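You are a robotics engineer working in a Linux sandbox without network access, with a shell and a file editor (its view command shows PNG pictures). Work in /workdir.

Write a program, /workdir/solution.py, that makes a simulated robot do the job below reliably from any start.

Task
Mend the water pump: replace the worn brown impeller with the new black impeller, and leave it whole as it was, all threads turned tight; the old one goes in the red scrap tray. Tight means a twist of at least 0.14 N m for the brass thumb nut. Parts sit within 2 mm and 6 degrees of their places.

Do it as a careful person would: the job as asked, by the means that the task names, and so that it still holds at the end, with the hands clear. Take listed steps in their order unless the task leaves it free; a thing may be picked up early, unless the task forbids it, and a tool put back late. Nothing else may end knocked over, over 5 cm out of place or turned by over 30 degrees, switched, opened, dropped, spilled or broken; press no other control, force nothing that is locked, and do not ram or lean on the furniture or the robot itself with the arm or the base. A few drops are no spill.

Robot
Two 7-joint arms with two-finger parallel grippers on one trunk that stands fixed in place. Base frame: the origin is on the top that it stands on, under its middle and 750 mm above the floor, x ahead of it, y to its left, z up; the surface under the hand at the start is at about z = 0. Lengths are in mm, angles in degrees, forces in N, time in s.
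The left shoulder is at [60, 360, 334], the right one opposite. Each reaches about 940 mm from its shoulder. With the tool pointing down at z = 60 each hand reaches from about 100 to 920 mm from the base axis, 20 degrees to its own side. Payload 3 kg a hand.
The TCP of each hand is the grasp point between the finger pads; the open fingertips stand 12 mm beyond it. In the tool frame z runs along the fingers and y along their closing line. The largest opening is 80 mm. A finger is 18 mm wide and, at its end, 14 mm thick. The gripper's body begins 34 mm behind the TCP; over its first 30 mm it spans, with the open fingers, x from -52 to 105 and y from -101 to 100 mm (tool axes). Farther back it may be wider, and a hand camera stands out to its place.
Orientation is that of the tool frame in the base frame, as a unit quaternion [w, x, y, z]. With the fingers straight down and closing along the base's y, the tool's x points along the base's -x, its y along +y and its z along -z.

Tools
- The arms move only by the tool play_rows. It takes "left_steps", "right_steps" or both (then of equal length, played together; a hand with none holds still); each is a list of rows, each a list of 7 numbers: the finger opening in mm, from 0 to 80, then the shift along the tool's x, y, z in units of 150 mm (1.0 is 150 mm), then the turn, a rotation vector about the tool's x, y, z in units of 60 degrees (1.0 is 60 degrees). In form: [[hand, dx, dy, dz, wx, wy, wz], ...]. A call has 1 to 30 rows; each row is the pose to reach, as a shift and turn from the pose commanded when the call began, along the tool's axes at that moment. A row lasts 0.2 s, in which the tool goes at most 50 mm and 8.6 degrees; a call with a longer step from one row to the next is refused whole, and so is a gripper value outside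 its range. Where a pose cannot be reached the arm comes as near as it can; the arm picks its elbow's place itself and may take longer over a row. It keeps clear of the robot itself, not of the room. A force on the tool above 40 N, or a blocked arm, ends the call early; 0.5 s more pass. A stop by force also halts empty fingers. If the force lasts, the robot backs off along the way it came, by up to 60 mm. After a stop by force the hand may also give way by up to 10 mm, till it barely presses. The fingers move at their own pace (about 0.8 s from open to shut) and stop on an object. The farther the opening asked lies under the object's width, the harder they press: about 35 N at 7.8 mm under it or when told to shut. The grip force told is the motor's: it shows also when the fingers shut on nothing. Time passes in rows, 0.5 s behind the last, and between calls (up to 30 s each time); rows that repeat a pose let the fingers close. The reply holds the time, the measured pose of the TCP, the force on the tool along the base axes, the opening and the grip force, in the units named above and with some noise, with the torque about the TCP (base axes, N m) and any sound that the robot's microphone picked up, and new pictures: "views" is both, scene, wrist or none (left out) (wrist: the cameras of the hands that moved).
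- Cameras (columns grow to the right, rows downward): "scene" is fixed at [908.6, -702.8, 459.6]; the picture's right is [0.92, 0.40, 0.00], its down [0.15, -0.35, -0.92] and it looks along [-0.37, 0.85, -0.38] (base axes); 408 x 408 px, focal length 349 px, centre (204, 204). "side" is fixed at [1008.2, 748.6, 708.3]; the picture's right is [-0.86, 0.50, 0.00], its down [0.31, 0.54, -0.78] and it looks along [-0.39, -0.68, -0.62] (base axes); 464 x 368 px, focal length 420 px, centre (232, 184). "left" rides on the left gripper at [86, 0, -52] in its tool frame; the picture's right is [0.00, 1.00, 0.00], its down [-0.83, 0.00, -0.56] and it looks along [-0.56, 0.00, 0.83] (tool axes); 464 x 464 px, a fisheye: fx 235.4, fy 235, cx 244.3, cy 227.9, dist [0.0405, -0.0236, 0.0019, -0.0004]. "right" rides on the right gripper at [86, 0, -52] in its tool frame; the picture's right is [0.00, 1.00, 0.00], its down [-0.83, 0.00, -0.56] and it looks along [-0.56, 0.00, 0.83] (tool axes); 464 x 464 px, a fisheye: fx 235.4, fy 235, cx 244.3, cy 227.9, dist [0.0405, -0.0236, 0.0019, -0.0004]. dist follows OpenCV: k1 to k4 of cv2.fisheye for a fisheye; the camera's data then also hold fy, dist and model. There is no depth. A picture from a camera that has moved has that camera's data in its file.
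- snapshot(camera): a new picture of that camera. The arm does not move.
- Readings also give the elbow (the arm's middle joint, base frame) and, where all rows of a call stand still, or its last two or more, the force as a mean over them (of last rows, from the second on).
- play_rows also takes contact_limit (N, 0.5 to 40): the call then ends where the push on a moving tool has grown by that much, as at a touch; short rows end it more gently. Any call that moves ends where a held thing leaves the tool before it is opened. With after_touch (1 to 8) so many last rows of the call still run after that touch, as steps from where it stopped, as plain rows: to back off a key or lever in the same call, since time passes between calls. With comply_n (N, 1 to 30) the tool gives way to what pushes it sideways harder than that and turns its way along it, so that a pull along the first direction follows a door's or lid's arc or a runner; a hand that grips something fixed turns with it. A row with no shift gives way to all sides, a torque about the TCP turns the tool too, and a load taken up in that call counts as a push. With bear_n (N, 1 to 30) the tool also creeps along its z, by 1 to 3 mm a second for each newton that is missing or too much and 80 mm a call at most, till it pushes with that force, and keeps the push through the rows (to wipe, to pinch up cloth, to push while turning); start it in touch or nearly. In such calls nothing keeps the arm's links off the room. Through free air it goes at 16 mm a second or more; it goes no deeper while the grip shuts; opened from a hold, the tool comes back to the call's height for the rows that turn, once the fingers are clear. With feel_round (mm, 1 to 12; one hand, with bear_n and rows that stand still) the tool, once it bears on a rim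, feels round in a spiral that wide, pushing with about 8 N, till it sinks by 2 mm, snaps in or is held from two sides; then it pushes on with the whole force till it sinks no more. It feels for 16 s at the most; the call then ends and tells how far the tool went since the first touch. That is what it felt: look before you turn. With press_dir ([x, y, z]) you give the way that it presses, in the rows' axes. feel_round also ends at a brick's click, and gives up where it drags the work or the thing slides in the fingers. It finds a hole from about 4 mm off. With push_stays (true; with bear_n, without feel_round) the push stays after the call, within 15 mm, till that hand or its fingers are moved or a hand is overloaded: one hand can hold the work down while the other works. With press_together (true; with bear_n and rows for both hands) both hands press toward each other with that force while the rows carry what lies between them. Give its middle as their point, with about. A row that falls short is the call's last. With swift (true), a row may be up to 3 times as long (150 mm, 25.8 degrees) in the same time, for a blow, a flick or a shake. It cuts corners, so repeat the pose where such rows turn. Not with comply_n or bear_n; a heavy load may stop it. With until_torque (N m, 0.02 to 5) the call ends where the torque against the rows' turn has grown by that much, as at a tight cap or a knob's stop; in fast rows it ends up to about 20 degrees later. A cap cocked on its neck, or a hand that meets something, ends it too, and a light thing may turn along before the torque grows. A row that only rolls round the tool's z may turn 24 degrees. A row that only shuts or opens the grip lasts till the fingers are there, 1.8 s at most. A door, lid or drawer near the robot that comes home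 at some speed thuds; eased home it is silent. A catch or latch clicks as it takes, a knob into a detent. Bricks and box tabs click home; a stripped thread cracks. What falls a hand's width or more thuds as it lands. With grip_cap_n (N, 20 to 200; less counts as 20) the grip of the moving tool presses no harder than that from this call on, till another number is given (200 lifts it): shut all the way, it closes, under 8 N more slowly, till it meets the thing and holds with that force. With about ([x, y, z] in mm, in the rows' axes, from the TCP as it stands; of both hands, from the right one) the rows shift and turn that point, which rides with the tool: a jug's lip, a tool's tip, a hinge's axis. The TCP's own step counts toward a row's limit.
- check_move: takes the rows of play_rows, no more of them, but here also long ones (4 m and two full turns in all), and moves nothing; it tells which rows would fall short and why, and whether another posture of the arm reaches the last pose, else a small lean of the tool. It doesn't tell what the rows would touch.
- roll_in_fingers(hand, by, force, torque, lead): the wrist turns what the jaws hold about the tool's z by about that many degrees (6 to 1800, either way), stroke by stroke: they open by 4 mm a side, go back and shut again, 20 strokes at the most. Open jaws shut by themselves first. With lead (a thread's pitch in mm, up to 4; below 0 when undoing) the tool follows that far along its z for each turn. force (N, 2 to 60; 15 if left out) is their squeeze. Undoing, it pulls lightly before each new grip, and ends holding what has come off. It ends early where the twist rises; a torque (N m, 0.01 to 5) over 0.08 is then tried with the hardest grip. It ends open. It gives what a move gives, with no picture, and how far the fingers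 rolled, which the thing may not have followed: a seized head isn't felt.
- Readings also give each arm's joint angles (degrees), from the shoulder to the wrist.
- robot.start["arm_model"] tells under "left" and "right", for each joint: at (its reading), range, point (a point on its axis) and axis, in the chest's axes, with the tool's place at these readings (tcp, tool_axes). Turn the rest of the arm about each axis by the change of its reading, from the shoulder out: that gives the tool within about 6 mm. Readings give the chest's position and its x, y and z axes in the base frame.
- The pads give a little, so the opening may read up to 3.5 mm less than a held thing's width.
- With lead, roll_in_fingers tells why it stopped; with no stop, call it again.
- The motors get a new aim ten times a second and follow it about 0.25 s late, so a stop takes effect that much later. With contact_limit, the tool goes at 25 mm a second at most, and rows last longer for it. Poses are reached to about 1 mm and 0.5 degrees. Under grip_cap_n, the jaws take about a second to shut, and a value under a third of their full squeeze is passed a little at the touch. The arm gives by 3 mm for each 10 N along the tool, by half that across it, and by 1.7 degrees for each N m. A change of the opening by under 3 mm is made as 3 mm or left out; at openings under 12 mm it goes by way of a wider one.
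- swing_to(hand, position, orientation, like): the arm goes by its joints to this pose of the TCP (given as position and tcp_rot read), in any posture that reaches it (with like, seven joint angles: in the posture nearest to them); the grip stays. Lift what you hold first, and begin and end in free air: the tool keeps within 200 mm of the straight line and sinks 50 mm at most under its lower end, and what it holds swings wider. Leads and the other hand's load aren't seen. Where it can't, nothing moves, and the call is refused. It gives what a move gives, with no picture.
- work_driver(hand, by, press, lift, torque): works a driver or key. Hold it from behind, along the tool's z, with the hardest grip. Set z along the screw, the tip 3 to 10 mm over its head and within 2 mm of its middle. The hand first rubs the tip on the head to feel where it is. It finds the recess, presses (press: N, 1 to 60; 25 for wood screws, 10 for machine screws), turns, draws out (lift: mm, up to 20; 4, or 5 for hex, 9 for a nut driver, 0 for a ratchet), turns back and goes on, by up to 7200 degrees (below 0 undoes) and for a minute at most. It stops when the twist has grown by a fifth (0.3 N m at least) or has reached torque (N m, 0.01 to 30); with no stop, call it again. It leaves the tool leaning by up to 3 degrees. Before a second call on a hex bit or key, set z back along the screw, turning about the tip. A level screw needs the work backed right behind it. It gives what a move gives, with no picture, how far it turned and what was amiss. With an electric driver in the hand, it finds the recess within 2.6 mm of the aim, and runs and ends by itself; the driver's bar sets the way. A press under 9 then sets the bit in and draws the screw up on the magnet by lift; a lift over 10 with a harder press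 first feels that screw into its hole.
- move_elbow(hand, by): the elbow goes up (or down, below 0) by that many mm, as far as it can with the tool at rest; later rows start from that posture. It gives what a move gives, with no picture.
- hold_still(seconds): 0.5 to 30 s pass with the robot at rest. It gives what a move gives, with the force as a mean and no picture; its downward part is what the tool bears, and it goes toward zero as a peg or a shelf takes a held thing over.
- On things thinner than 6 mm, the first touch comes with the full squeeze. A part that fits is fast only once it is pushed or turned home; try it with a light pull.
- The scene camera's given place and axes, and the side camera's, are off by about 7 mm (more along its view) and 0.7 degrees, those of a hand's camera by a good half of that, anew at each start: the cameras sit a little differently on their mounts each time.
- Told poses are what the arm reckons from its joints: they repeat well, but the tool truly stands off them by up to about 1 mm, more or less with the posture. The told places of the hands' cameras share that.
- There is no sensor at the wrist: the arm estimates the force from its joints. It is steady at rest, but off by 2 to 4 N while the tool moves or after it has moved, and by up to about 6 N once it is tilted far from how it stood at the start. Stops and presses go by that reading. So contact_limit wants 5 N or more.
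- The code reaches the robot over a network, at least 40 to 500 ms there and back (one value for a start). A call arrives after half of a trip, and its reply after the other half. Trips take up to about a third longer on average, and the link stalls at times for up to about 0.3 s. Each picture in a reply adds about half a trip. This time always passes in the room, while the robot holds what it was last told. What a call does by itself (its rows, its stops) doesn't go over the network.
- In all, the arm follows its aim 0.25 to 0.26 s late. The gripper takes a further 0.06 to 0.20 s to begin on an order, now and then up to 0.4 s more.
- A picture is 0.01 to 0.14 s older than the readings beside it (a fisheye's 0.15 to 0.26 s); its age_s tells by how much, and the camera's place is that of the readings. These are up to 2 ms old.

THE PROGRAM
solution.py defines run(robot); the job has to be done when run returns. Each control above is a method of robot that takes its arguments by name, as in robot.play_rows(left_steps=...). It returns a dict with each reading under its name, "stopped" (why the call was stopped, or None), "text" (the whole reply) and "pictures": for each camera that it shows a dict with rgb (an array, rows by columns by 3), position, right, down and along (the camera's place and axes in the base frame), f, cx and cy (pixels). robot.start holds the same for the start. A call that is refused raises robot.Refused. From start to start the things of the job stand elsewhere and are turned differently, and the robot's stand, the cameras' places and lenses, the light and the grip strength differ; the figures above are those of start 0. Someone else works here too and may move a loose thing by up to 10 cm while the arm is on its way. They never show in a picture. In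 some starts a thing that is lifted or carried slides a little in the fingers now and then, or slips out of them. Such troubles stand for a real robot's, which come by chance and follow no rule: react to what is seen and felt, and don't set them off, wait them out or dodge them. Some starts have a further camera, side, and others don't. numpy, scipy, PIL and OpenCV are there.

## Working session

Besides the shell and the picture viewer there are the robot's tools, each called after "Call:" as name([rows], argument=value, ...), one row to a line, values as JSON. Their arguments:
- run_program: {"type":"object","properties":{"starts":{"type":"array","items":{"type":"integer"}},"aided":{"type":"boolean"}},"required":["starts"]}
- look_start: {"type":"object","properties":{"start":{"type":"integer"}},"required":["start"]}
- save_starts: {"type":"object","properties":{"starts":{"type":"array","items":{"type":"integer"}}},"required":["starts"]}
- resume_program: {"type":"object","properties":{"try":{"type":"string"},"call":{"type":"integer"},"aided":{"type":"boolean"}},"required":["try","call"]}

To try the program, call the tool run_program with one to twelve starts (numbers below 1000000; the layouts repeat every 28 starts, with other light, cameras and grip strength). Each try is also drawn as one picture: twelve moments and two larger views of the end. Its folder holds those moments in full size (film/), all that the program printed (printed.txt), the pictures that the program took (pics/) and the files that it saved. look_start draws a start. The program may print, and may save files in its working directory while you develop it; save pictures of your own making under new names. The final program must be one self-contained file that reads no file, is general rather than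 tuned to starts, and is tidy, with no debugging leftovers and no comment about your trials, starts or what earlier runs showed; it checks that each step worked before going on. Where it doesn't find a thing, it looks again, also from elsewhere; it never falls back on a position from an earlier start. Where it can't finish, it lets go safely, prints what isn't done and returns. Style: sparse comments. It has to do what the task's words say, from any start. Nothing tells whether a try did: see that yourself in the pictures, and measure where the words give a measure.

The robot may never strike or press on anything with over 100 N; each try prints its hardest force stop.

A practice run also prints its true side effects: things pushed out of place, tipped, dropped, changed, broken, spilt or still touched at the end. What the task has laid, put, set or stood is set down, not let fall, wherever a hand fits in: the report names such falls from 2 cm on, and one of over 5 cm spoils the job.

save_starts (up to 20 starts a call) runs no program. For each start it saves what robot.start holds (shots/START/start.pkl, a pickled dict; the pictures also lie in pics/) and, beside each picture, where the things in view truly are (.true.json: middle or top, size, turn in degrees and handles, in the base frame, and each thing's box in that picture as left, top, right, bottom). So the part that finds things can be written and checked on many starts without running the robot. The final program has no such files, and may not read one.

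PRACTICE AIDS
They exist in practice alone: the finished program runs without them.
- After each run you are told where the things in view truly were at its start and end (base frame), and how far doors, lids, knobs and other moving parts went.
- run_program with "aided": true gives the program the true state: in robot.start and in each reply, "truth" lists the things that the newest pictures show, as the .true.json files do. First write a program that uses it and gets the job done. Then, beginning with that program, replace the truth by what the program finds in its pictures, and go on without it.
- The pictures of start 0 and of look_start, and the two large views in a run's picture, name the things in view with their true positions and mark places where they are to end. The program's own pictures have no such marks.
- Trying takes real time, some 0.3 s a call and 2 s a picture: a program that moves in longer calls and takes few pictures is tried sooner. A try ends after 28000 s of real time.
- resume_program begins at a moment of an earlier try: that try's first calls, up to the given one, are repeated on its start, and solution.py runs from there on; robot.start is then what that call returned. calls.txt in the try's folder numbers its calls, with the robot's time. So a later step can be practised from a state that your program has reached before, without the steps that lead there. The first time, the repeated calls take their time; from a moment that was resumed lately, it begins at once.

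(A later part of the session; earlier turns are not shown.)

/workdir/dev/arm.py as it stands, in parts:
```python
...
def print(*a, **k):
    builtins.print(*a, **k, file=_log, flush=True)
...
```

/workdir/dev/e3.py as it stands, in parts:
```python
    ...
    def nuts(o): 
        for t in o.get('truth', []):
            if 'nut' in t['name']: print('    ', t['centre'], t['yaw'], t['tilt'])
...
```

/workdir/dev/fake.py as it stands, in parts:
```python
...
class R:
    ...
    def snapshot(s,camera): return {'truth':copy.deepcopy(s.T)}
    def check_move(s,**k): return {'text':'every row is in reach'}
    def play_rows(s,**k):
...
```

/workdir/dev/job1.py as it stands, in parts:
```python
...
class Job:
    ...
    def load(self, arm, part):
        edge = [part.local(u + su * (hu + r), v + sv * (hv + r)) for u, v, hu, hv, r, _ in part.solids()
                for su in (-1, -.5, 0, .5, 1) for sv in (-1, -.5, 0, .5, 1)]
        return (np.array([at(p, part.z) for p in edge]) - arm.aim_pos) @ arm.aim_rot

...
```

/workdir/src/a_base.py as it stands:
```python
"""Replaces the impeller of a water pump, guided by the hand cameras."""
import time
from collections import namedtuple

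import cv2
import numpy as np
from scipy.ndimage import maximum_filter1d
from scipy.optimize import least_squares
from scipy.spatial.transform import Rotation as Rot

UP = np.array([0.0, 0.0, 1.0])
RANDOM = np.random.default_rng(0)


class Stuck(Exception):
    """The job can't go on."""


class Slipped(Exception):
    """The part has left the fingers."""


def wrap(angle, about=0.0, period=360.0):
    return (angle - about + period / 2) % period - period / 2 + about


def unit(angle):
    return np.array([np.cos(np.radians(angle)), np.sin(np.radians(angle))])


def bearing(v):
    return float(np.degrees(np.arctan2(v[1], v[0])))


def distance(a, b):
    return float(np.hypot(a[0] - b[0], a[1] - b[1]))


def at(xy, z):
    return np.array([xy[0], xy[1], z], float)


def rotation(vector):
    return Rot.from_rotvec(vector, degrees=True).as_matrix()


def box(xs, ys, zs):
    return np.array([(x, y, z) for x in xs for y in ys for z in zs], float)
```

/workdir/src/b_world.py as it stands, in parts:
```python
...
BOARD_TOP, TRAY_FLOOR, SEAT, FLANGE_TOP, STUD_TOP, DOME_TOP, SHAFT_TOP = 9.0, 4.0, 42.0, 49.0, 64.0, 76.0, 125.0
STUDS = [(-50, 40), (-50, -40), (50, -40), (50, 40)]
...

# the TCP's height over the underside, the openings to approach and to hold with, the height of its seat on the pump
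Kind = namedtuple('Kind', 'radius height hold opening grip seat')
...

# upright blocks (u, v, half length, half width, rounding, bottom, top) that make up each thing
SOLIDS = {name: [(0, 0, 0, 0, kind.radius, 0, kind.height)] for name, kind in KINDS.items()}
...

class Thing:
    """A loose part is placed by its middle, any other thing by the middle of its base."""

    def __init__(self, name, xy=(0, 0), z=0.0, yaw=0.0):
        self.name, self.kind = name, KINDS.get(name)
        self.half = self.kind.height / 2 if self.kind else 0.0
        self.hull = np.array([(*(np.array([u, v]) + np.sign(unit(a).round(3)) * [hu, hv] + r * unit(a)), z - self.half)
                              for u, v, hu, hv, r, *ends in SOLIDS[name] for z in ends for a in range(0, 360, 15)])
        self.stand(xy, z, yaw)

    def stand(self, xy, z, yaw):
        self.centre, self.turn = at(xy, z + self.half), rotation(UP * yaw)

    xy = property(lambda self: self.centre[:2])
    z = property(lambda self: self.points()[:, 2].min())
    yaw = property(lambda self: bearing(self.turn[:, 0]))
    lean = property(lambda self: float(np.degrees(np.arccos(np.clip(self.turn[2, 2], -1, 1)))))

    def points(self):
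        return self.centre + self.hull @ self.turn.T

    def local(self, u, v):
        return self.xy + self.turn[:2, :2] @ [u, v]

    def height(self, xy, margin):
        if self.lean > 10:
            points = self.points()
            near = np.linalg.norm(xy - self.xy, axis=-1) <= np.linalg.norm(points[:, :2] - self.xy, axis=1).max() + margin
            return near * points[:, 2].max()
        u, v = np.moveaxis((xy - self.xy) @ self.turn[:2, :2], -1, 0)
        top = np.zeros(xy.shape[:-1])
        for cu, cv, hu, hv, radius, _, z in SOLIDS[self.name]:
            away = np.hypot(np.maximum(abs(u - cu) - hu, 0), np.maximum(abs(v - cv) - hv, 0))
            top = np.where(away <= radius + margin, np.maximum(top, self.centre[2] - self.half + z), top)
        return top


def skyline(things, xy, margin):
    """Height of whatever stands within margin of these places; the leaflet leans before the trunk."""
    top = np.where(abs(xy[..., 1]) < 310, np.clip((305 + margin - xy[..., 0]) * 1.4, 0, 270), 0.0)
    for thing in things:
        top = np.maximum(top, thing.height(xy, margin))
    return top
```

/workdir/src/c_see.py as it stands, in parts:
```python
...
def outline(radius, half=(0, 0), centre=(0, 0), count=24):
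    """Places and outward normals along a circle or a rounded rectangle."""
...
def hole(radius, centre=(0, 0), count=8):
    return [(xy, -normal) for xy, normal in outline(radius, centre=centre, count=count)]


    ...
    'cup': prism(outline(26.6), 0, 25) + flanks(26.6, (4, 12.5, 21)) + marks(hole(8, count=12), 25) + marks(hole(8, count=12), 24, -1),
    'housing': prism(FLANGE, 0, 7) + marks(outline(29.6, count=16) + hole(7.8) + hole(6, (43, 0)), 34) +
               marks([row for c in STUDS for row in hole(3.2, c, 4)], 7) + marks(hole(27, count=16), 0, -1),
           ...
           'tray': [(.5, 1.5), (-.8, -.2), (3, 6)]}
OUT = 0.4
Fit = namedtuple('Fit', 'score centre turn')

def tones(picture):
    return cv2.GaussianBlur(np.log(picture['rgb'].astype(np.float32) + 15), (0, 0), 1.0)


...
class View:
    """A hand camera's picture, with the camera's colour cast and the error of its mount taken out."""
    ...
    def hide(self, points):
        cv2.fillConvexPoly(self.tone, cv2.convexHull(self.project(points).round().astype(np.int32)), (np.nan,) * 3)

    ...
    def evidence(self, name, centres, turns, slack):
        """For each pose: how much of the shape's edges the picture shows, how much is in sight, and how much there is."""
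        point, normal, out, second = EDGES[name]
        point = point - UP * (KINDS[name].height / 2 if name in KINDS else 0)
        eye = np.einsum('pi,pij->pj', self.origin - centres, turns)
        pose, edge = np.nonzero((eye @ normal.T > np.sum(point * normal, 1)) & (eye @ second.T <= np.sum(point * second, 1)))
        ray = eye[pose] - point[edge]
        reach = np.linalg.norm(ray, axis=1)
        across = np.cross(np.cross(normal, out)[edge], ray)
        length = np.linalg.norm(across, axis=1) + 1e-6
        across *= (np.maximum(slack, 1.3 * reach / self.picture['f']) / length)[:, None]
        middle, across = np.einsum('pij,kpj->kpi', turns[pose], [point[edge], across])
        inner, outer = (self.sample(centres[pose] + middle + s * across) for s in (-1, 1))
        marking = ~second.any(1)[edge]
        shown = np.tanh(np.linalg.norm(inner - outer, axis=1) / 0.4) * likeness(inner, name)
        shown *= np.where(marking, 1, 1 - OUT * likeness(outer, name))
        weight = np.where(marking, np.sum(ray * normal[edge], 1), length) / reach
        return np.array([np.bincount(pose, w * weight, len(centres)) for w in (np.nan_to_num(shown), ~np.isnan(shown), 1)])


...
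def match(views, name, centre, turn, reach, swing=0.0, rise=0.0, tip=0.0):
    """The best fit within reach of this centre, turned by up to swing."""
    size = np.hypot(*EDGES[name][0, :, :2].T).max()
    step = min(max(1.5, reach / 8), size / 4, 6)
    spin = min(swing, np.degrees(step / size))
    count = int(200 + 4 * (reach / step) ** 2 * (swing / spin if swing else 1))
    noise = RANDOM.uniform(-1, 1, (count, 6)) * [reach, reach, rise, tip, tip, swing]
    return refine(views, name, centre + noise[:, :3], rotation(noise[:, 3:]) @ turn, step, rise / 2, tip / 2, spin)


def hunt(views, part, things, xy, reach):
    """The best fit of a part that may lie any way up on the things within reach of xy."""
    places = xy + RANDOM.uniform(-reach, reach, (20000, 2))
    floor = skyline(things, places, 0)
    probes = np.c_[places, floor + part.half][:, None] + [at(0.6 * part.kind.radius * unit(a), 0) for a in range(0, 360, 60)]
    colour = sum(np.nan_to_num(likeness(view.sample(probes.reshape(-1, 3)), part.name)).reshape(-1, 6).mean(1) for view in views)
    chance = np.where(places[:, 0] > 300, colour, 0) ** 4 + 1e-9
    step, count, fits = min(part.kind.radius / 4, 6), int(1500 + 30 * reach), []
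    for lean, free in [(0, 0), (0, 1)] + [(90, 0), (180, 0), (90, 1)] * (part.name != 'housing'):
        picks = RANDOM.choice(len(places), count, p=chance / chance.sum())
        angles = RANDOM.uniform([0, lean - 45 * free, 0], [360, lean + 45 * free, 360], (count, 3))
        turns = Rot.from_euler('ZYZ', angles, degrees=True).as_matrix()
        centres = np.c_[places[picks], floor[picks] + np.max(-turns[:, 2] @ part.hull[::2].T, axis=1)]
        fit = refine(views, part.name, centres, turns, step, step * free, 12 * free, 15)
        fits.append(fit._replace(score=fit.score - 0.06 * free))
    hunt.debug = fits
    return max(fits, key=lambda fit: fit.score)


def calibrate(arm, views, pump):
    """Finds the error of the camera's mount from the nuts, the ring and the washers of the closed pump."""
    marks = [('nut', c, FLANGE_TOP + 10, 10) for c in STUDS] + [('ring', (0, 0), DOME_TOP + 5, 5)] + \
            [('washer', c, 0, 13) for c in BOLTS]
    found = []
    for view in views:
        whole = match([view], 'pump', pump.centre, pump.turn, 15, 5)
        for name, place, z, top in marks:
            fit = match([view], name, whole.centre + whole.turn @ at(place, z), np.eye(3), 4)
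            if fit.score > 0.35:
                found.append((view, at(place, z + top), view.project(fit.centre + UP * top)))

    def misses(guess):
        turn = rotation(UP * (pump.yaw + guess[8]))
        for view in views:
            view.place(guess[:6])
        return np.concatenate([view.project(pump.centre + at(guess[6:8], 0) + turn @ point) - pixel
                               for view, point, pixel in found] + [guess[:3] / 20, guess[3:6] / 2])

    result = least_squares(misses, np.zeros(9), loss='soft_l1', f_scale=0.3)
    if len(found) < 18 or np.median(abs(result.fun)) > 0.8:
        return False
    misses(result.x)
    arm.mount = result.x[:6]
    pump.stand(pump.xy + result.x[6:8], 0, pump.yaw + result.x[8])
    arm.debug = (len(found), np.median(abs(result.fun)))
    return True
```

```bash
cd /workdir; python3 - <<'E'
s=open('src/a_base.py').read()
s=s.replace('''class Slipped(Exception):
    """The part has left the fingers."""''','''class Slipped(Exception):
    """A part has left the fingers; the arguments are the arm and the part."""''')
open('src/a_base.py','w').write(s)
s=open('src/b_world.py').read()
i,j=s.index("# the TCP's height"),s.index('# upright blocks')
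s=s[:i]+'''# hold: the TCP's height over the underside; opening, grip: the openings to approach and to hold with (rubber is held
# lightly); seat: the underside's height on the pump; period: the turn after which it looks the same (0: round)
Kind = namedtuple('Kind', 'radius height hold opening grip seat period')
KINDS = {'nut': Kind(11, 20, 20, 34, 0, FLANGE_TOP, 0), 'ring': Kind(16, 10, 16.5, 46, 25, DOME_TOP, 0),
         'housing': Kind(30, 34, 31, 78, 0, SEAT, 360), 'cup': Kind(27, 25, 17, 70, 0, SEAT, 0),
         'worn impeller': Kind(24, 22, 17, 64, 35, SEAT, 60), 'new impeller': Kind(24, 22, 17, 64, 35, SEAT, 60)}

'''+s[j:]
i,j=s.index("class Thing"),s.index("    def height(")
s=s[:i]+'''class Thing:
    """A loose part is placed by its middle, any other thing by the middle of its base."""

    def __init__(self, name, xy=(0, 0), z=0.0, yaw=0.0):
        self.name, self.kind = name, KINDS.get(name)
        self.half = self.kind.height / 2 if self.kind else 0.0
        self.hull = np.array([(*(np.array([u, v]) + np.sign(unit(a).round(3)) * [hu, hv] + r * unit(a)), z - self.half)
                              for u, v, hu, hv, r, *ends in SOLIDS[name] for z in ends for a in range(0, 360, 15)])
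        self.centre, self.turn = at(xy, z + self.half), rotation(UP * yaw)
        self.mounted = False

    xy = property(lambda self: self.centre[:2])
    z = property(lambda self: self.points()[:, 2].min())
    yaw = property(lambda self: bearing(self.turn[:, 0]))
    lean = property(lambda self: float(np.degrees(np.arccos(np.clip(self.turn[2, 2], -1, 1)))))

    def points(self):
        return self.centre + self.hull @ self.turn.T

    def local(self, u, v):
        return self.xy + self.turn[:2, :2] @ [u, v]

    def covers(self, xy, inset):
        return np.all(abs((xy - self.xy) @ self.turn[:2, :2]) < np.subtract(SOLIDS[self.name][0][2:4], inset))

    def adopt(self, fit):
        self.centre, self.turn = fit.centre, fit.turn
        if self.lean > 90 and self.name in ('ring', 'new impeller'):
            self.turn = self.turn * [1, -1, -1]

    def settle(self, floor):
        """Lets the part come to rest on the nearest of its ends or its side."""
        hinge = np.cross(UP, self.turn[:, 2])
        self.turn = rotation(hinge / (np.linalg.norm(hinge) + 1e-9) * -wrap(self.lean, 0, 90)) @ self.turn
        self.centre = self.centre + UP * (floor - self.z)

'''+s[j:]
open('src/b_world.py','w').write(s)
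s=open('src/c_see.py').read()
s=s.replace("size / 4, 6)\n    spin","size / 4, 10)\n    spin")
s=s.replace("fit.score - 0.06 * free))","fit.score + (-0.06 if free else 0.06 * (lean == 90))))")
s=s.replace("    pump.stand(pump.xy + result.x[6:8], 0, pump.yaw + result.x[8])\n","    pump.centre, pump.turn = pump.centre + at(result.x[6:8], 0), rotation(UP * (pump.yaw + result.x[8]))\n")
s=s.replace("OUT = 0.4\n","").replace("OUT * like","0.4 * like")
s=s.replace("hole(7.8) + hole(6, (43, 0)), 34)","hole(7.8) + hole(6, (43, 0), 12) + outline(8.5, centre=(43, 0), count=8), 34)")
s=s.replace('''    hunt.debug = fits
    return max(fits, key=lambda fit: fit.score)
''','''    fit = max(fits, key=lambda fit: fit.score)
    return either_way(views, fit) if part.name == 'housing' else fit
''')
s=s.replace('''def hunt(''','''def either_way(views, fit):
    """Tells by its outlet which way round the housing lies."""
    fits = [match(views, 'housing', fit.centre, fit.turn * [s, s, 1], 2, 1) for s in (1, -1)]
    return max(fits, key=lambda fit: fit.score)


def hunt(''')
s=s.replace("    arm.debug = (len(found), np.median(abs(result.fun)))\n","")
open('src/c_see.py','w').write(s)
E
cat > src/d_arm.py <<'E'


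# ---------------------------------------------------------------- moving

def pose_at(xy, z, yaw=0.0, tilt=0.0, roll=0.0):
    """At zero the fingers point down and close along y; tilt raises the camera, roll tips the closing line."""
    return np.array([xy[0], xy[1], z, yaw, tilt, roll], float)


def attitude(pose):
    return Rot.from_euler('ZXY', [pose[3], pose[5], 180 + pose[4]], degrees=True).as_matrix()


def raised(pose, by):
    return pose + [0, 0, by, 0, 0, 0]


def hand_points(opening):
    """Points on the fingers, the palm, the wrist and the camera, in tool axes."""
    half = opening / 2
    fingers = [(x, s * (half + out), z) for s in (-1, 1) for x in (-9, 0, 9) for out, z in
               ((0, 12), (7, 12), (14, 12), (0, 2), (14, 2), (0, -7), (16, -7), (22, -16), (28, -25))]
    palm = [(x, y, z) for y in range(-100, 101, 8) for x, z in
            ((22, -34), (8, -34), (-6, -34), (-20, -34), (-20, -50), (-20, -66), (-20, -82))]
    back = [(x, y, z) for y in (-16, -5, 5, 16) for x, z in
            ((-30, -42), (-41, -42), (-52, -42), (-52, -57), (-52, -72), (-52, -87))]
    camera = [(x, y, z) for y in (-20, -7, 7, 20) for x, z in ((75, -47), (87, -47), (99, -47), (110, -47), (110, -86))]
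    wrist = [(*(55 * unit(a)), z) for a in range(0, 360, 30) for z in (-100, -130, -160)]
    return np.array(fingers + palm + back + camera + wrist, float)


def lowest(things, pose, points, margin):
    """The lowest height of this pose at which these points of the tool touch nothing."""
    points = points @ attitude(pose).T
    return np.max(skyline(things, pose[:2] + points[:, :2], margin) - points[:, 2])


class Arm:
    def __init__(self, robot, side):
        self.robot, self.side = robot, side
        self.sign = 1 if side == 'left' else -1
        self.opening, self.aim, self.parked = 80.0, np.zeros(6), False
        self.load = self.offset = self.twist = None
        self.mount, self.cast = np.zeros(6), 0.0
        self.read(robot.start)
        self.resync()
        palm = np.median(tones(self.look().picture)[425:445, 200:290], axis=(0, 1))
        self.cast = palm - palm.mean()

    def read(self, reply):
        self.pos, self.torque = (np.array(reply[self.side + key], float) for key in ('_position', '_ft_torque'))
        self.width, self.squeeze = (reply[self.side + key] for key in ('_gripper_width', '_gripper_force'))
        self.rot = Rot.from_quat(np.roll(reply[self.side + '_tcp_rot'], -1)).as_matrix()

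    def resync(self):
        """Rows count from the commanded pose (origin, axes); after a stop that is the measured one."""
        self.origin, self.axes = self.pos.copy(), self.rot.copy()
        yaw, roll, tilt = Rot.from_matrix(self.rot * [-1, 1, -1]).as_euler('ZXY', degrees=True)
        self.aim = np.r_[self.pos, wrap(yaw, self.aim[3]), tilt, roll]

    def trim(self):
        """In free air the measured pose tells how far the commanded one has drifted."""
        miss = self.pos - self.origin
        self.origin = self.origin + miss * (0.5 if np.linalg.norm(miss) < 1.5 else 0.9)
        self.axes = rotation(0.4 * Rot.from_matrix(self.rot @ self.axes.T).as_rotvec(degrees=True)) @ self.axes

    def look(self):
        time.sleep(0.3)  # pictures lag behind the readings
        return View(self.robot.snapshot(camera=self.side)['pictures'][self.side], self)

    def outward(self, xy):
        return bearing(xy - np.array([60, 360 * self.sign]))

    def mid_yaw(self, xy):
        """The yaw that puts the last joint in the middle of its range."""
        return self.outward(xy) - 45 * self.sign

    def rows(self, steps):
        rows, last = [], np.zeros(3)
        for pose, opening in steps:
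            turn = Rot.from_matrix(self.axes.T @ attitude(pose)).as_rotvec(degrees=True)
            other = turn * (1 - 360 / max(np.linalg.norm(turn), 1))
            last = other if np.linalg.norm(turn) > 90 and other @ last > turn @ last else turn
            rows.append([float(v) for v in (opening, *(pose[:3] - self.origin) @ self.axes / 150, *last / 60)])
        return {self.side + '_steps': rows}

    def play(self, steps, free=False, **options):
        """Plays (pose, opening) steps and tells whether they ran to their end."""
        reply = self.robot.play_rows(**self.rows(steps), **options)
        self.read(reply)
        self.aim, self.opening = steps[-1]
        self.origin, self.axes, self.parked = self.aim[:3], attitude(self.aim), False
        ended = not reply['stopped'] and 'out of reach' not in reply['text']
        if not ended:
            self.resync()
        elif free:
            self.trim()
        if self.load:
            part = self.load
            part.centre, part.turn = self.pos + self.rot @ self.offset, self.rot @ self.twist
            if 'left the tool' in reply['text'] or not self.holds(part):
                self.load = None
                raise Slipped(self, part)
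        return ended

    def follow(self, poses, opening, **options):
        return all(self.play([(pose, opening) for pose in poses[i:i + 24]], **options) for i in range(0, len(poses), 24))

    def count(self, goal, speed):
        way = goal - self.aim
        return int(np.ceil(max(np.linalg.norm(way[:3]) / (0.2 * speed), np.linalg.norm(way[3:]) / 7, 1)))

    def move(self, goal, opening=None, speed=100, hold=0, free=True, **options):
        poses = list(np.linspace(self.aim, goal, self.count(goal, speed) + 1)[1:]) + [goal] * hold
        return self.follow(poses, self.opening if opening is None else opening, free=free, **options)

    def rise(self, by, speed=120):
        return self.move(raised(self.aim, by), speed=speed)

    def ease(self, goal, limit=12):
        """Goes slowly, and no farther than a touch."""
        return self.move(goal, speed=25, free=False, contact_limit=limit)

    def feel(self):
        """Bears down and feels round for the hole."""
        self.play([(self.aim, self.opening)] * 3, bear_n=10, feel_round=3, press_dir=(-self.axes[2]).tolist())
        self.resync()

    def grip(self, opening):
        self.move(self.aim, opening, free=False)

    def reaches(self, poses):
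        steps, last = [], self.aim
        for pose in poses:
            steps += [(p, self.opening) for p in np.linspace(last, pose, int(abs(pose[3] - last[3]) // 45) + 2)[1:]]
            last = pose
        return 'short' not in self.robot.check_move(**self.rows(steps))['text']

    def holds(self, part):
        return self.squeeze > 2.5 and self.width > part.kind.radius

    def seize(self, part):
        """Notes how the part sits in the fingers."""
        self.load, self.offset, self.twist = part, (part.centre - self.pos) @ self.rot, self.rot.T @ part.turn

    def release(self):
        part, self.load = self.load, None
        self.grip(part.kind.opening)

    def load_points(self):
        return self.offset + self.load.hull @ self.twist.T if self.load else np.zeros((0, 3))

    def bringing(self, xy, z, yaw, tilt):
        """The pose that brings the held part's middle over xy and its underside to z."""
        axes = attitude(pose_at(xy, z, yaw, tilt))
        return pose_at(xy - (axes @ self.offset)[:2], z - np.min(self.load_points() @ axes[2]), yaw, tilt)
E
cat > src/e_job.py <<'E'


# ---------------------------------------------------------------- the job

SLANT = 45.0  # the tilt at which the palm passes beside the shaft
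TILTS = (0, 15, -15, 30, -30, 52)
NUT_HOLD, THREAD_START, SWING, TIGHT = 72.0, 55.5, 17.0, 0.22
SURE = {'cup': 0.33, 'housing': 0.45}
STATIONS = [(x, y) for y in (-130, -380, 120, 370) for x in (460, 620)]


def sure(name, fit):
    return fit.score > SURE.get(name, 0.4)


def righting(axis):
    """The tilt that stands a held part, its axis given in tool axes, most nearly upright, and the lean that is left."""
    need = wrap(-np.degrees(np.arctan2(axis[0], -axis[2])), 11)
    tilt = np.clip(need, min(TILTS), max(TILTS))
    return tilt, abs(need - tilt)


class Job:
    def __init__(self, robot):
        self.left, self.right = Arm(robot, 'left'), Arm(robot, 'right')
        self.pump, self.board, self.tray = Thing('pump'), Thing('board'), Thing('tray')
        self.nuts = [self.part('nut', stud, (x, -95)) for stud, x in zip(STUDS, (90, 40, -10, -60))]
        self.ring, self.housing, self.cup, self.worn, self.new = (self.part(name, (0, 0), spot) for name, spot in (
            ('ring', (60, -45)), ('housing', (-50, -15)), ('cup', (45, 38)),
            ('worn impeller', (-40, 88)), ('new impeller', (-40, 88))))
        self.things = []

    @staticmethod
    def part(name, home, spot):
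        """Home and phase are its place and yaw on the pump, spot its place on the board, line the way it is gripped."""
        part = Thing(name)
        part.home, part.phase, part.spot, part.line = home, 0.0, np.array(spot, float), 90.0
        part.tight = part.laid = False
        return part

    def others(self, part=None):
        return [t for t in self.things if t is not part and t not in (self.left.load, self.right.load)]

    def home(self, part):
        return self.pump.local(*part.home)

    # ------------------------------------------------------------ getting about

    def travel(self, arm, goal, opening=None):
        """Goes to the goal, rising on the way as far as the things in between demand."""
        self.park(self.left if arm is self.right else self.right)
        return self.fly(arm, goal, arm.opening if opening is None else opening)

    def fly(self, arm, goal, opening):
        path = np.linspace(arm.aim, goal, 2 * arm.count(goal, 125 if arm.load else 170) + 1)
        points = np.vstack([hand_points(max(opening, arm.width)), arm.load_points()])
        need = maximum_filter1d([lowest(self.others(), pose, points, 14) + 12 for pose in path], 5)
        index = np.arange(len(path))
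        path[:, 2] = np.max(np.maximum(need, path[:, 2]) - 17 * abs(index[:, None] - index), axis=1)
        if path[0, 2] > arm.aim[2] + 1 and not arm.move(path[0], speed=125):
            return False
        return arm.follow(path[2::2], opening, free=True)

    def park(self, arm):
        if not arm.parked:
            self.fly(arm, pose_at((480, 560 * arm.sign), 340), 80)
            arm.parked = True

    # ------------------------------------------------------------ finding

    def views(self, arm, poses):
        views = []
        for pose in poses:
            self.travel(arm, pose, None if arm.load else 80)
            views.append(arm.look())
        return views

    def circle(self, arm, xy, rounds):
        """Views from several sides: each round is the yaw, the tilt, how far past xy the TCP stands, and its height."""
        yaws = [arm.mid_yaw(xy) - arm.sign * turn for turn, *_ in rounds]
        return self.views(arm, [pose_at(xy + past * unit(yaw), z, yaw, tilt) for yaw, (_, tilt, past, z) in zip(yaws, rounds)])

    def pump_views(self, arm):
        return self.circle(arm, self.pump.xy, [(-120, 30, 10, 200), (0, 10, 50, 160), (110, 10, 50, 160)])

    def survey(self, arm, name, stations):
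        """Looks from high above, station by station, till the thing shows."""
        for y in stations:
            fit = match(self.views(arm, [pose_at((540, y), 300, 0, 15)]), name, at((530, y), 0), np.eye(3), 220, 90)
            if fit.score > 0.5:
                return fit
        raise Stuck('found no ' + name)

    def set_up(self):
        """Finds the things and calibrates both cameras on the closed pump."""
        for arm in (self.left, self.right):
            for attempt in range(3):
                if not self.things or attempt:
                    self.pump.adopt(self.survey(arm, 'pump', (40, 220, -140)))
                    self.assume_closed()
                views = self.pump_views(arm)
                if calibrate(arm, views, self.pump):
                    break
            else:
                raise Stuck('the pump does not look as expected')
            if arm is self.left:
                self.tray.adopt(self.survey(arm, 'tray', (380, 220, 540)))
        fit = either_way(views, Fit(0, self.pump.centre + UP * (SEAT + self.housing.half), self.pump.turn))
        if fit.turn[:, 0] @ self.pump.turn[:, 0] < 0:
            self.pump.turn = self.pump.turn * [-1, -1, 1]
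        self.assume_closed()
        small = Thing('small board')
        for thing in (self.board, small):
            thing.adopt(self.survey(self.right, thing.name, (-320, -160, -480)))
        self.things += [self.board, small, self.tray]
        self.new.centre = small.centre
        self.search(self.right, self.new)

    def assume_closed(self):
        self.things = [self.pump, self.ring, self.housing, self.cup, self.worn] + self.nuts
        for part in self.things[1:]:
            self.seat(part, part.kind.seat, self.pump.yaw)

    def seat(self, part, z, yaw):
        part.centre, part.turn, part.mounted = at(self.home(part), z + part.half), rotation(UP * yaw), True

    def track_pump(self, arm, views):
        """Brings the pump and the parts on it up to date; False if it had to be sought elsewhere."""
        pump, name = self.pump, 'pump' if self.housing.mounted else 'open pump'
        fit = match(views, name, pump.centre, pump.turn, 8, 4)
        there = sure(name, fit)
        if not there:
            fit = self.survey(arm, name, pump.xy[1] + np.array([0, -150, 150]))
        turn = rotation(UP * wrap(bearing(fit.turn[:, 0]) - pump.yaw, 0, 180))
        shift = fit.centre - turn @ pump.centre
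        for thing in [pump] + [part for part in self.things if part.mounted]:
            thing.centre, thing.turn = turn @ thing.centre + shift, turn @ thing.turn
        return there

    def hidden_by_cup(self, views):
        """Steel hardly shows on steel, so a seated cup is known by the impeller that it hides."""
        inner = self.new if self.new.mounted else self.worn
        return not sure(inner.name, match(views, inner.name, inner.centre, inner.turn, 3, 30))

    def confirm(self, arm, part, within=12):
        """Takes one look to see that the part is where it should be, and searches for it if it isn't."""
        views = [arm.look()]
        if part.mounted and not self.track_pump(arm, views):
            return False
        swing = {0: 10 * (part.lean > 5), 60: 30, 360: 10}[part.kind.period]
        fit = match(views, part.name, part.centre, part.turn, 8, swing)
        if part is self.cup and part.mounted:
            there = self.hidden_by_cup(views)
        else:
            there = sure(part.name, fit) and distance(fit.centre, part.xy) < (min(within, 4) if part.mounted else within)
        if not there:
            self.search(arm, part)
        elif part.mounted:
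            part.turn = fit.turn
        else:
            part.adopt(fit)
        return there

    def on_pump(self, arm, part):
        """Whether the part is on its stud or on the shaft, at whatever height."""
        views = self.pump_views(arm)
        while not self.track_pump(arm, views):
            views = self.pump_views(arm)
        span, seat = (4 if part.name == 'nut' else 35), part.kind.seat
        middle = at(self.home(part), seat + part.half)
        turn, swing = (self.pump.turn, 4) if part is self.housing else (np.eye(3), part.kind.period / 2)
        fit = max((match(views, part.name, middle + UP * rise, turn, 2, swing, rise + 1) for rise in (0, span)),
                  key=lambda fit: fit.score)
        if part is self.housing:
            fit = either_way(views, fit)
        z = fit.centre[2] - part.half
        if fit.score > 0.45 and distance(fit.centre, middle) < 3 and z > seat - 3:
            self.seat(part, seat if z < seat + 2.5 else z, bearing(fit.turn[:, 0]))
        elif part is self.cup and self.hidden_by_cup(views):
            self.seat(part, seat, self.pump.yaw)
        return part.mounted

    def search(self, arm, part):
        """Finds a part wherever and however it lies: on the pump, near its last place, or elsewhere on the bench."""
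        part.mounted = part.laid = False
        self.things = self.others(part)
        found = (distance(part.xy, self.home(part)) < 90 and self.on_pump(arm, part)) or \
            any(self.comb(arm, part, np.array(xy)) for xy in [part.xy] + STATIONS)
        if not found:
            raise Stuck('found no ' + part.name)
        self.things.append(part)

    def comb(self, arm, part, xy):
        """Spots the part from above xy, then makes sure of it from close by."""
        if arm is self.right and xy[1] > 300:
            arm = self.left
        xy = np.clip(xy, (420, -520), (650, 520))
        high = self.views(arm, [pose_at(xy + [50, side], 210, 0, 34) for side in (-40, 40)])
        ruled_out = [t.points() for t in self.things if t.name == part.name]
        for candidate in range(3):
            fit = self.hunt(high, part, xy, 170, ruled_out)
            if fit.score < 0.3:
                break
            close = self.circle(arm, fit.centre[:2], [(turn, 0, -10, fit.centre[2] + 75) for turn in (-110, -10, 90)])
            better = self.hunt(close, part, fit.centre[:2], 15, ruled_out)
            if sure(part.name, better):
                part.adopt(better)
                return True
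            ruled_out.append(fit.centre + part.hull @ fit.turn.T)
        return False

    def hunt(self, views, part, xy, reach, ruled_out):
        for view in views:
            for points in ruled_out:
                view.hide(points)
        return hunt(views, part, self.things, xy, reach)

    # ------------------------------------------------------------ taking and putting

    def grasp(self, arm, part, tilts, wish=None):
        """The best pose to grip the part in, or None. A part for the shaft is gripped at a slant, across the pump."""
        slanted, period = tilts == [SLANT], part.kind.period
        lines = np.arange(0, 360, 60 if period == 60 else 5)
        if part.mounted:
            lines = [line for line in lines if abs(wrap(part.yaw + line - self.pump.yaw - 90, 0, 180)) <= (30 if period == 60 else 2.5)]
        elif part is self.housing:
            lines = [part.line] if slanted else [line for line in lines if abs(unit(line)[0]) < 0.6]
        if wish is None:
            wish = arm.outward(part.xy) + 10 if part.mounted else -60.0 * (arm is self.left)
        axis = part.turn[:, 2]
        aim = part.centre + (axis * (part.kind.hold - part.half) if part.lean < 50 else UP * 3)
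        things, hand, options = self.others(part), hand_points(part.kind.opening), []
        for line in lines:
            closing = part.turn[:, :2] @ unit(line)
            yaw, roll = wrap(bearing(closing) - 90, arm.mid_yaw(part.xy)), np.degrees(np.arcsin(closing[2]))
            for tilt in tilts * int(abs(roll) < 22):
                pose = pose_at(aim[:2] + 2 * slanted * unit(yaw), aim[2], yaw, tilt, roll)
                excess = max(0, lowest(things, pose, hand, 1.5) + 0.5 - aim[2]) * (not part.mounted)
                if excess < (3 if slanted else 9):
                    cost = 6 * excess + righting(axis @ attitude(pose))[1] + abs(roll) / 2 + abs(tilt) / 10 + abs(yaw - wish) / 30
                    options.append((cost, raised(pose, excess)))
        options.sort(key=lambda option: option[0])
        return next((pose for _, pose in options[:4] + options[4::8] if arm.reaches([raised(pose, 100), pose])), None)

    def take(self, arm, part, tilts):
        """Grips the part after a look from just above it; None if there is no way to, False if it has to be tried anew."""
        hover = self.grasp(arm, part, tilts)
        if hover is None:
            return None
        self.travel(arm, raised(hover, 45), part.kind.opening)
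        pose = self.grasp(arm, part, tilts, hover[3]) if self.confirm(arm, part) else None
        if pose is None or distance(pose, arm.pos) > 15 or np.abs(pose - arm.aim)[3:].max() > 35:
            return False
        arm.move(np.r_[pose[:2], arm.aim[2], pose[3:]])
        arm.move(raised(pose, 28))
        arm.ease(pose)
        if arm.pos[2] < pose[2] + 4:
            arm.grip(part.kind.grip)
            if arm.holds(part):
                if part.mounted:
                    part.line = pose[3] + 90 - part.yaw
                    part.approach = pose[3] - self.pump.yaw
                self.lift(arm, part, SHAFT_TOP + 8 if part.mounted else part.z + 20)
                return True
            arm.grip(part.kind.opening)
        arm.rise(45)
        self.search(arm, part)
        return False

    def lift(self, arm, part, z):
        arm.seize(part)
        arm.offset[1] = 0
        part.mounted = part.laid = part.tight = False
        arm.move(raised(arm.aim, z - part.z), speed=60, free=False)

    def spot(self, arm, part):
        """A pose that sets the held part down on the board, as upright as can be and with room to take it again."""
        tilt = righting(arm.twist[:, 2])[0]
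        wish = wrap(bearing(arm.twist[:2, :2] @ unit(part.line) * [1, -1]) + 90, 0) if part is self.housing else 0
        shifts = box(range(-120, 121, 8), range(-120, 121, 8), [0])[:, :2]
        shifts = part.spot + shifts[np.argsort(np.hypot(*shifts.T))]
        things, hand = self.others(), hand_points(part.kind.opening)
        for yaw in wrap(wish + np.array([0, 60, -60, 120, 180]), arm.mid_yaw(self.board.xy)):
            for xy in self.board.xy + shifts:
                pose = raised(arm.bringing(xy, BOARD_TOP, yaw, tilt), -1)
                rim = pose[:2] + (arm.load_points() @ attitude(pose).T)[:, :2]
                if not self.board.covers(rim, 0) or skyline(things, rim, 10).max() > BOARD_TOP:
                    continue
                pose[2] = max(pose[2], lowest([self.board], pose, hand, 3) + 0.5)
                if lowest(things, pose, hand, 4) < pose[2]:
                    if arm.reaches([raised(pose, 100), pose]):
                        return pose
                    break
        raise Stuck('no room for the ' + part.name)

    def put(self, arm, part, pose, floor):
        """Sets the held part down; False, still holding it, where something is in the way."""
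        self.travel(arm, raised(pose, 36))
        arm.move(raised(pose, 36))
        arm.ease(pose)
        if np.linalg.norm(arm.pos - pose[:3]) > 9:
            arm.rise(40)
            return False
        arm.release()
        part.settle(floor)
        arm.rise(48)
        part.laid = True
        self.confirm(arm, part)
        return True

    def lay_down(self, arm, part):
        for attempt in range(3):
            pose = self.spot(arm, part)
            if self.put(arm, part, pose, BOARD_TOP):
                return
            self.things.append(Thing('cup', part.xy, BOARD_TOP))  # stands in for whatever was in the way
        raise Stuck('no room for the ' + part.name)

    def lay_out(self, part):
        """Moves a part, from wherever it is, to the board."""
        arm = self.right
        if part.name == 'nut' and part.mounted:
            held = self.unscrew(part)
        else:
            held = self.take(arm, part, [SLANT] if part.mounted else list(TILTS))
        if held:
            self.lay_down(arm, part)
        elif held is None:
            self.search(arm, part)

    def on_board(self, part):
        return not part.mounted and part.lean < 3 and abs(part.z - BOARD_TOP) < 2 and self.board.covers(part.xy, part.kind.radius)

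    def until(self, done, step, part, what):
        """Repeats a step till it has worked; a part that slips is searched for first."""
        for attempt in range(8):
            if done(part):
                return
            try:
                step(part)
            except Slipped as slip:
                arm, lost = slip.args
                arm.grip(lost.kind.opening)
                arm.rise(60)
                self.search(arm, lost)
        if not done(part):
            raise Stuck('could not %s the %s' % (what, part.name))

    # ------------------------------------------------------------ the nuts

    def nut_yaw(self, nut):
        """The middle of a span of yaws that keeps the hand off the shaft and the outlet, and the yaw to spin at."""
        outward, corner = bearing(self.home(nut) - self.pump.xy), bearing(nut.home)
        middle = self.right.mid_yaw(self.home(nut))
        options = [(wrap(outward + far + side * 37, middle), side, far)
                   for far in (0, 180) for side in ([np.sign(corner)] if abs(corner) < 90 else [1, -1])]
        yaw, side, _ = min(options, key=lambda o: 10 * max(0, abs(o[0] - middle) - 130) + o[2] / 2 + abs(o[0] - 45) / 10)
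        return yaw, yaw - 5 * side

    def straddle(self, nut):
        """Lowers the open fingers round a nut on its stud."""
        arm, yaw = self.right, self.nut_yaw(nut)[1]
        self.travel(arm, pose_at(nut.xy, 125, yaw), 32)
        if not self.confirm(arm, nut):
            return False
        arm.move(pose_at(nut.xy, 90, yaw))
        arm.ease(pose_at(nut.xy, NUT_HOLD, yaw))
        if arm.pos[2] > NUT_HOLD + 4:
            arm.rise(45)
            return False
        return True

    def spin(self, nut, sense):
        """Spins a loose nut by stroking it with both open fingers; sense 1 undoes."""
        arm, middle = self.right, pose_at(nut.xy, NUT_HOLD, self.nut_yaw(nut)[1])
        arm.move(middle, 27, free=False)
        loop = [(-10, -2.8), (10, -2.8), (10, 2.8), (-10, 2.8)]
        arm.play([(middle + np.r_[attitude(middle) @ [x, y * sense, 0], 0, 0, 0], 24) for x, y in [(-10, 0)] + loop * 7 + [(0, 0)]])

    def stroke(self, nut, z, rise):
        """Grips the nut at height z and undoes it by one swing of the wrist, rising as it goes."""
        arm, yaw = self.right, self.nut_yaw(nut)[0]
        start, end = pose_at(nut.xy, z, yaw - SWING), pose_at(nut.xy, z + rise, yaw + SWING)
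        back = [(pose, 27) for pose in np.linspace(arm.aim, start, 6)[1:]]
        turn = [(pose, 0) for pose in np.linspace(start, end, 6)]
        arm.play(back + back[-1:] + turn + turn[-1:] * 3)

    def unscrew(self, nut):
        arm = self.right
        if not self.straddle(nut):
            return False
        for attempt in range(7):
            if attempt % 3 == 0 and nut.z < THREAD_START - 3:
                for _ in range(2):
                    self.stroke(nut, NUT_HOLD, 0)
                    arm.grip(27)
            for _ in range(4 if attempt == 0 and nut.z < THREAD_START - 3 else 1):
                self.spin(nut, 1)
            self.stroke(nut, THREAD_START + 20, 4)
            if arm.holds(nut) and arm.pos[2] > THREAD_START + 22.5:
                nut.centre = arm.pos - UP * 10
                self.lift(arm, nut, STUD_TOP + 16)
                return True
            arm.move(raised(arm.aim, -4), free=False)
            arm.grip(27)
        arm.rise(50)
        return False

    def wring(self, nut):
        """Tightens by one swing of the wrist, in short steps, and returns the highest twist felt on the way."""
        arm, yaw = self.right, self.nut_yaw(nut)[0]
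        arm.move(pose_at(nut.xy, NUT_HOLD, yaw + SWING), 27, hold=2, free=False)
        rest, twists = arm.torque[2], []
        arm.grip(0)
        for step in np.linspace(yaw + SWING, yaw - SWING, 6)[1:]:
            arm.move(pose_at(nut.xy, NUT_HOLD, step), free=False)
            twists.append(arm.torque[2] - rest)
        arm.grip(27)
        return max(twists)

    def tighten(self, nut):
        if not self.straddle(nut):
            return
        firm = 0
        for stroke in range(16):
            for _ in range(4 if stroke == 0 else stroke % 4 == 0 and not firm):
                self.spin(nut, -1)
            firm += self.wring(nut) > TIGHT
            if firm == 2:
                break
        self.right.move(pose_at(nut.xy, 125, self.nut_yaw(nut)[1]), 32)
        self.seat(nut, FLANGE_TOP, 0)
        nut.tight = firm == 2
        self.confirm(self.right, nut, 2.5)

    # ------------------------------------------------------------ scrapping and fitting

    def scrapped(self, part):
        return part.laid and self.tray.covers(part.xy, 10)

    def scrap(self, part):
        arm = self.left
        held = None if part.mounted else self.take(arm, part, [0])
        if held is None and self.tray.covers(part.xy, 10):
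            part.laid = True
        elif held is None:
            self.lay_out(part)
        elif held:
            view = self.views(arm, [pose_at(self.tray.xy, 100)])
            fit = match(view, 'tray', self.tray.centre, self.tray.turn, 120, 20)
            self.tray.adopt(fit if sure('tray', fit) else self.survey(arm, 'tray', (380, 220, 540)))
            if not self.put(arm, part, raised(arm.bringing(self.tray.xy, TRAY_FLOOR, 0, 0), -1), TRAY_FLOOR):
                raise Stuck('the tray is blocked')

    def misturn(self, part):
        period = part.kind.period
        return wrap(part.yaw - self.pump.yaw - part.phase, 0, period) if period else 0.0

    def fitted(self, part):
        return part.mounted and part.z < part.kind.seat + 2 and abs(self.misturn(part)) < 5 and (part.tight or part.name != 'nut')

    def fit(self, part):
        """One step toward having the part on the pump."""
        nut = part.name == 'nut'
        if nut and part.mounted and not part.tight:
            return self.tighten(part)
        ready = not part.mounted and part.lean < 3 and (nut or self.on_board(part))
        held = self.take(self.right, part, [0] if nut else [SLANT]) if ready else None
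        if held is None:
            self.lay_out(part)
        elif held and not self.mount(part):
            self.lay_down(self.right, part)

    def mount(self, part):
        """Threads the held part onto its stud or the shaft; False, still holding it, if it won't go."""
        arm, nut = self.right, part.name == 'nut'
        top, rest, tilt = (STUD_TOP + 28, THREAD_START, 0) if nut else (SHAFT_TOP + 13, part.kind.seat, SLANT)
        yaw = self.nut_yaw(part)[1] if nut else self.pump.yaw + part.approach
        yaw = wrap(yaw, arm.mid_yaw(self.pump.xy))
        for attempt in range(3):
            self.travel(arm, arm.bringing(self.home(part), top, yaw, tilt))
            view = arm.look()
            if not nut:
                fit = match([view], part.name, part.centre, part.turn, 4, 8 * bool(part.kind.period), 4)
                if sure(part.name, fit):
                    part.centre, part.turn = at(fit.centre, part.centre[2]), fit.turn
                    arm.seize(part)
            view.hide(part.points())
            if part is not self.housing and not self.track_pump(arm, [view]):
                continue
            yaw = arm.aim[3] - np.clip(self.misturn(part), -10, 10)
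            arm.move(arm.bringing(self.home(part), STUD_TOP + 8 if nut else top - 3, yaw, tilt), speed=60, hold=1)
            if self.thread(arm, arm.bringing(self.home(part), rest, yaw, tilt)):
                arm.release()
                self.seat(part, rest, part.yaw)
                if not nut:
                    arm.rise(45, 80)
                    self.confirm(arm, part)
                return True
            arm.move(raised(arm.aim, top - part.z), speed=60, free=False)
        return False

    @staticmethod
    def thread(arm, goal):
        """Lowers the held part to the goal, feeling for the hole wherever it catches; it may sit a little low in the fingers."""
        for attempt in range(4):
            arm.ease(raised(arm.aim, goal[2] - 2 - arm.aim[2]), 10)
            if arm.pos[2] > goal[2] + 2.5:
                arm.feel()
            if arm.pos[2] < goal[2] + 6.5:
                return True
        return False

    def inspect(self):
        """Names the parts that three views of the pump don't show on their seats."""
        views = self.pump_views(self.right)
        self.track_pump(self.right, views)
        faults = []
        for part in [self.housing, self.ring] + self.nuts:
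            fit = match(views, part.name, part.centre, part.turn, 3, 0, 4)
            if not sure(part.name, fit) or np.linalg.norm(fit.centre - part.centre) > 2.5:
                faults.append(part)
        return faults

    def work(self):
        self.set_up()
        for part in self.nuts + [self.ring, self.housing, self.cup]:
            self.until(self.on_board, self.lay_out, part, 'take off')
        self.travel(self.right, pose_at(self.pump.xy, 150, wrap(self.pump.yaw + self.cup.approach, self.right.mid_yaw(self.pump.xy)), SLANT))
        self.confirm(self.right, self.worn)
        self.new.phase = self.worn.yaw - self.pump.yaw
        self.until(self.on_board, self.lay_out, self.worn, 'take off')
        self.new.approach = self.worn.approach
        self.until(self.scrapped, self.scrap, self.worn, 'scrap')
        for part in [self.new, self.cup, self.housing, self.ring] + [self.nuts[i] for i in (3, 1, 2, 0)]:
            self.until(self.fitted, self.fit, part, 'fit')
        for part in self.inspect():
            self.search(self.right, part)
            self.until(self.fitted, self.fit, part, 'fit')

    def withdraw(self):
        """Sets down whatever is still held, and takes both hands away."""
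        for arm in (self.right, self.left):
            part, arm.load = arm.load, None
            if part:
                arm.ease(raised(arm.aim, -part.z), 8)
                arm.grip(part.kind.opening)
            elif arm.opening < 27:
                arm.grip(34)
            self.park(arm)


def run(robot):
    job = Job(robot)
    try:
        job.work()
    except (Stuck, robot.Refused) as trouble:
        print('The pump is not mended:', trouble)
    job.withdraw()
E
cat src/[a-e]_*.py > tmp/clean.py; python3 -c "import ast;ast.parse(open('tmp/clean.py').read())"; wc tmp/clean.py; cat start0/pics/000_right.json; python3 -c "
import pickle; s=pickle.load(open('shots/0/start.pkl','rb')); print(s.keys(), s['pictures']['right'].keys(), type(s['pictures']['right']['position']), type(s['pictures']['right']['dist']))"
```

```text
 1076  6441 51740 tmp/clean.py
{"position": [398.7, -28.1, 424.3], "right": [0.0002, 1.0, 0.0015], "down": [0.8271, -0.0009, 0.5622], "along": [0.5622, 0.0012, -0.8271], "f": 235.4, "cx": 244.3, "cy": 227.9, "fy": 235.0, "dist": [0.0405, -0.0236, 0.0019, -0.0004], "model": "fisheye", "age_s": 0.209}dict_keys(['stopped', 'text', 't', 'left_position', 'left_tcp_rot', 'left_force', 'left_ft_torque', 'left_gripper_width', 'left_gripper_force', 'left_joint angles', 'left_elbow', 'right_position', 'right_tcp_rot', 'right_force', 'right_ft_torque', 'right_gripper_width', 'right_gripper_force', 'right_joint angles', 'right_elbow', 'chest position', 'chest axes', 'pictures', 'arm_model']) dict_keys(['position', 'right', 'down', 'along', 'f', 'cx', 'cy', 'fy', 'dist', 'model', 'age_s', 'rgb']) <class 'numpy.ndarray'> <class 'numpy.ndarray'>
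```

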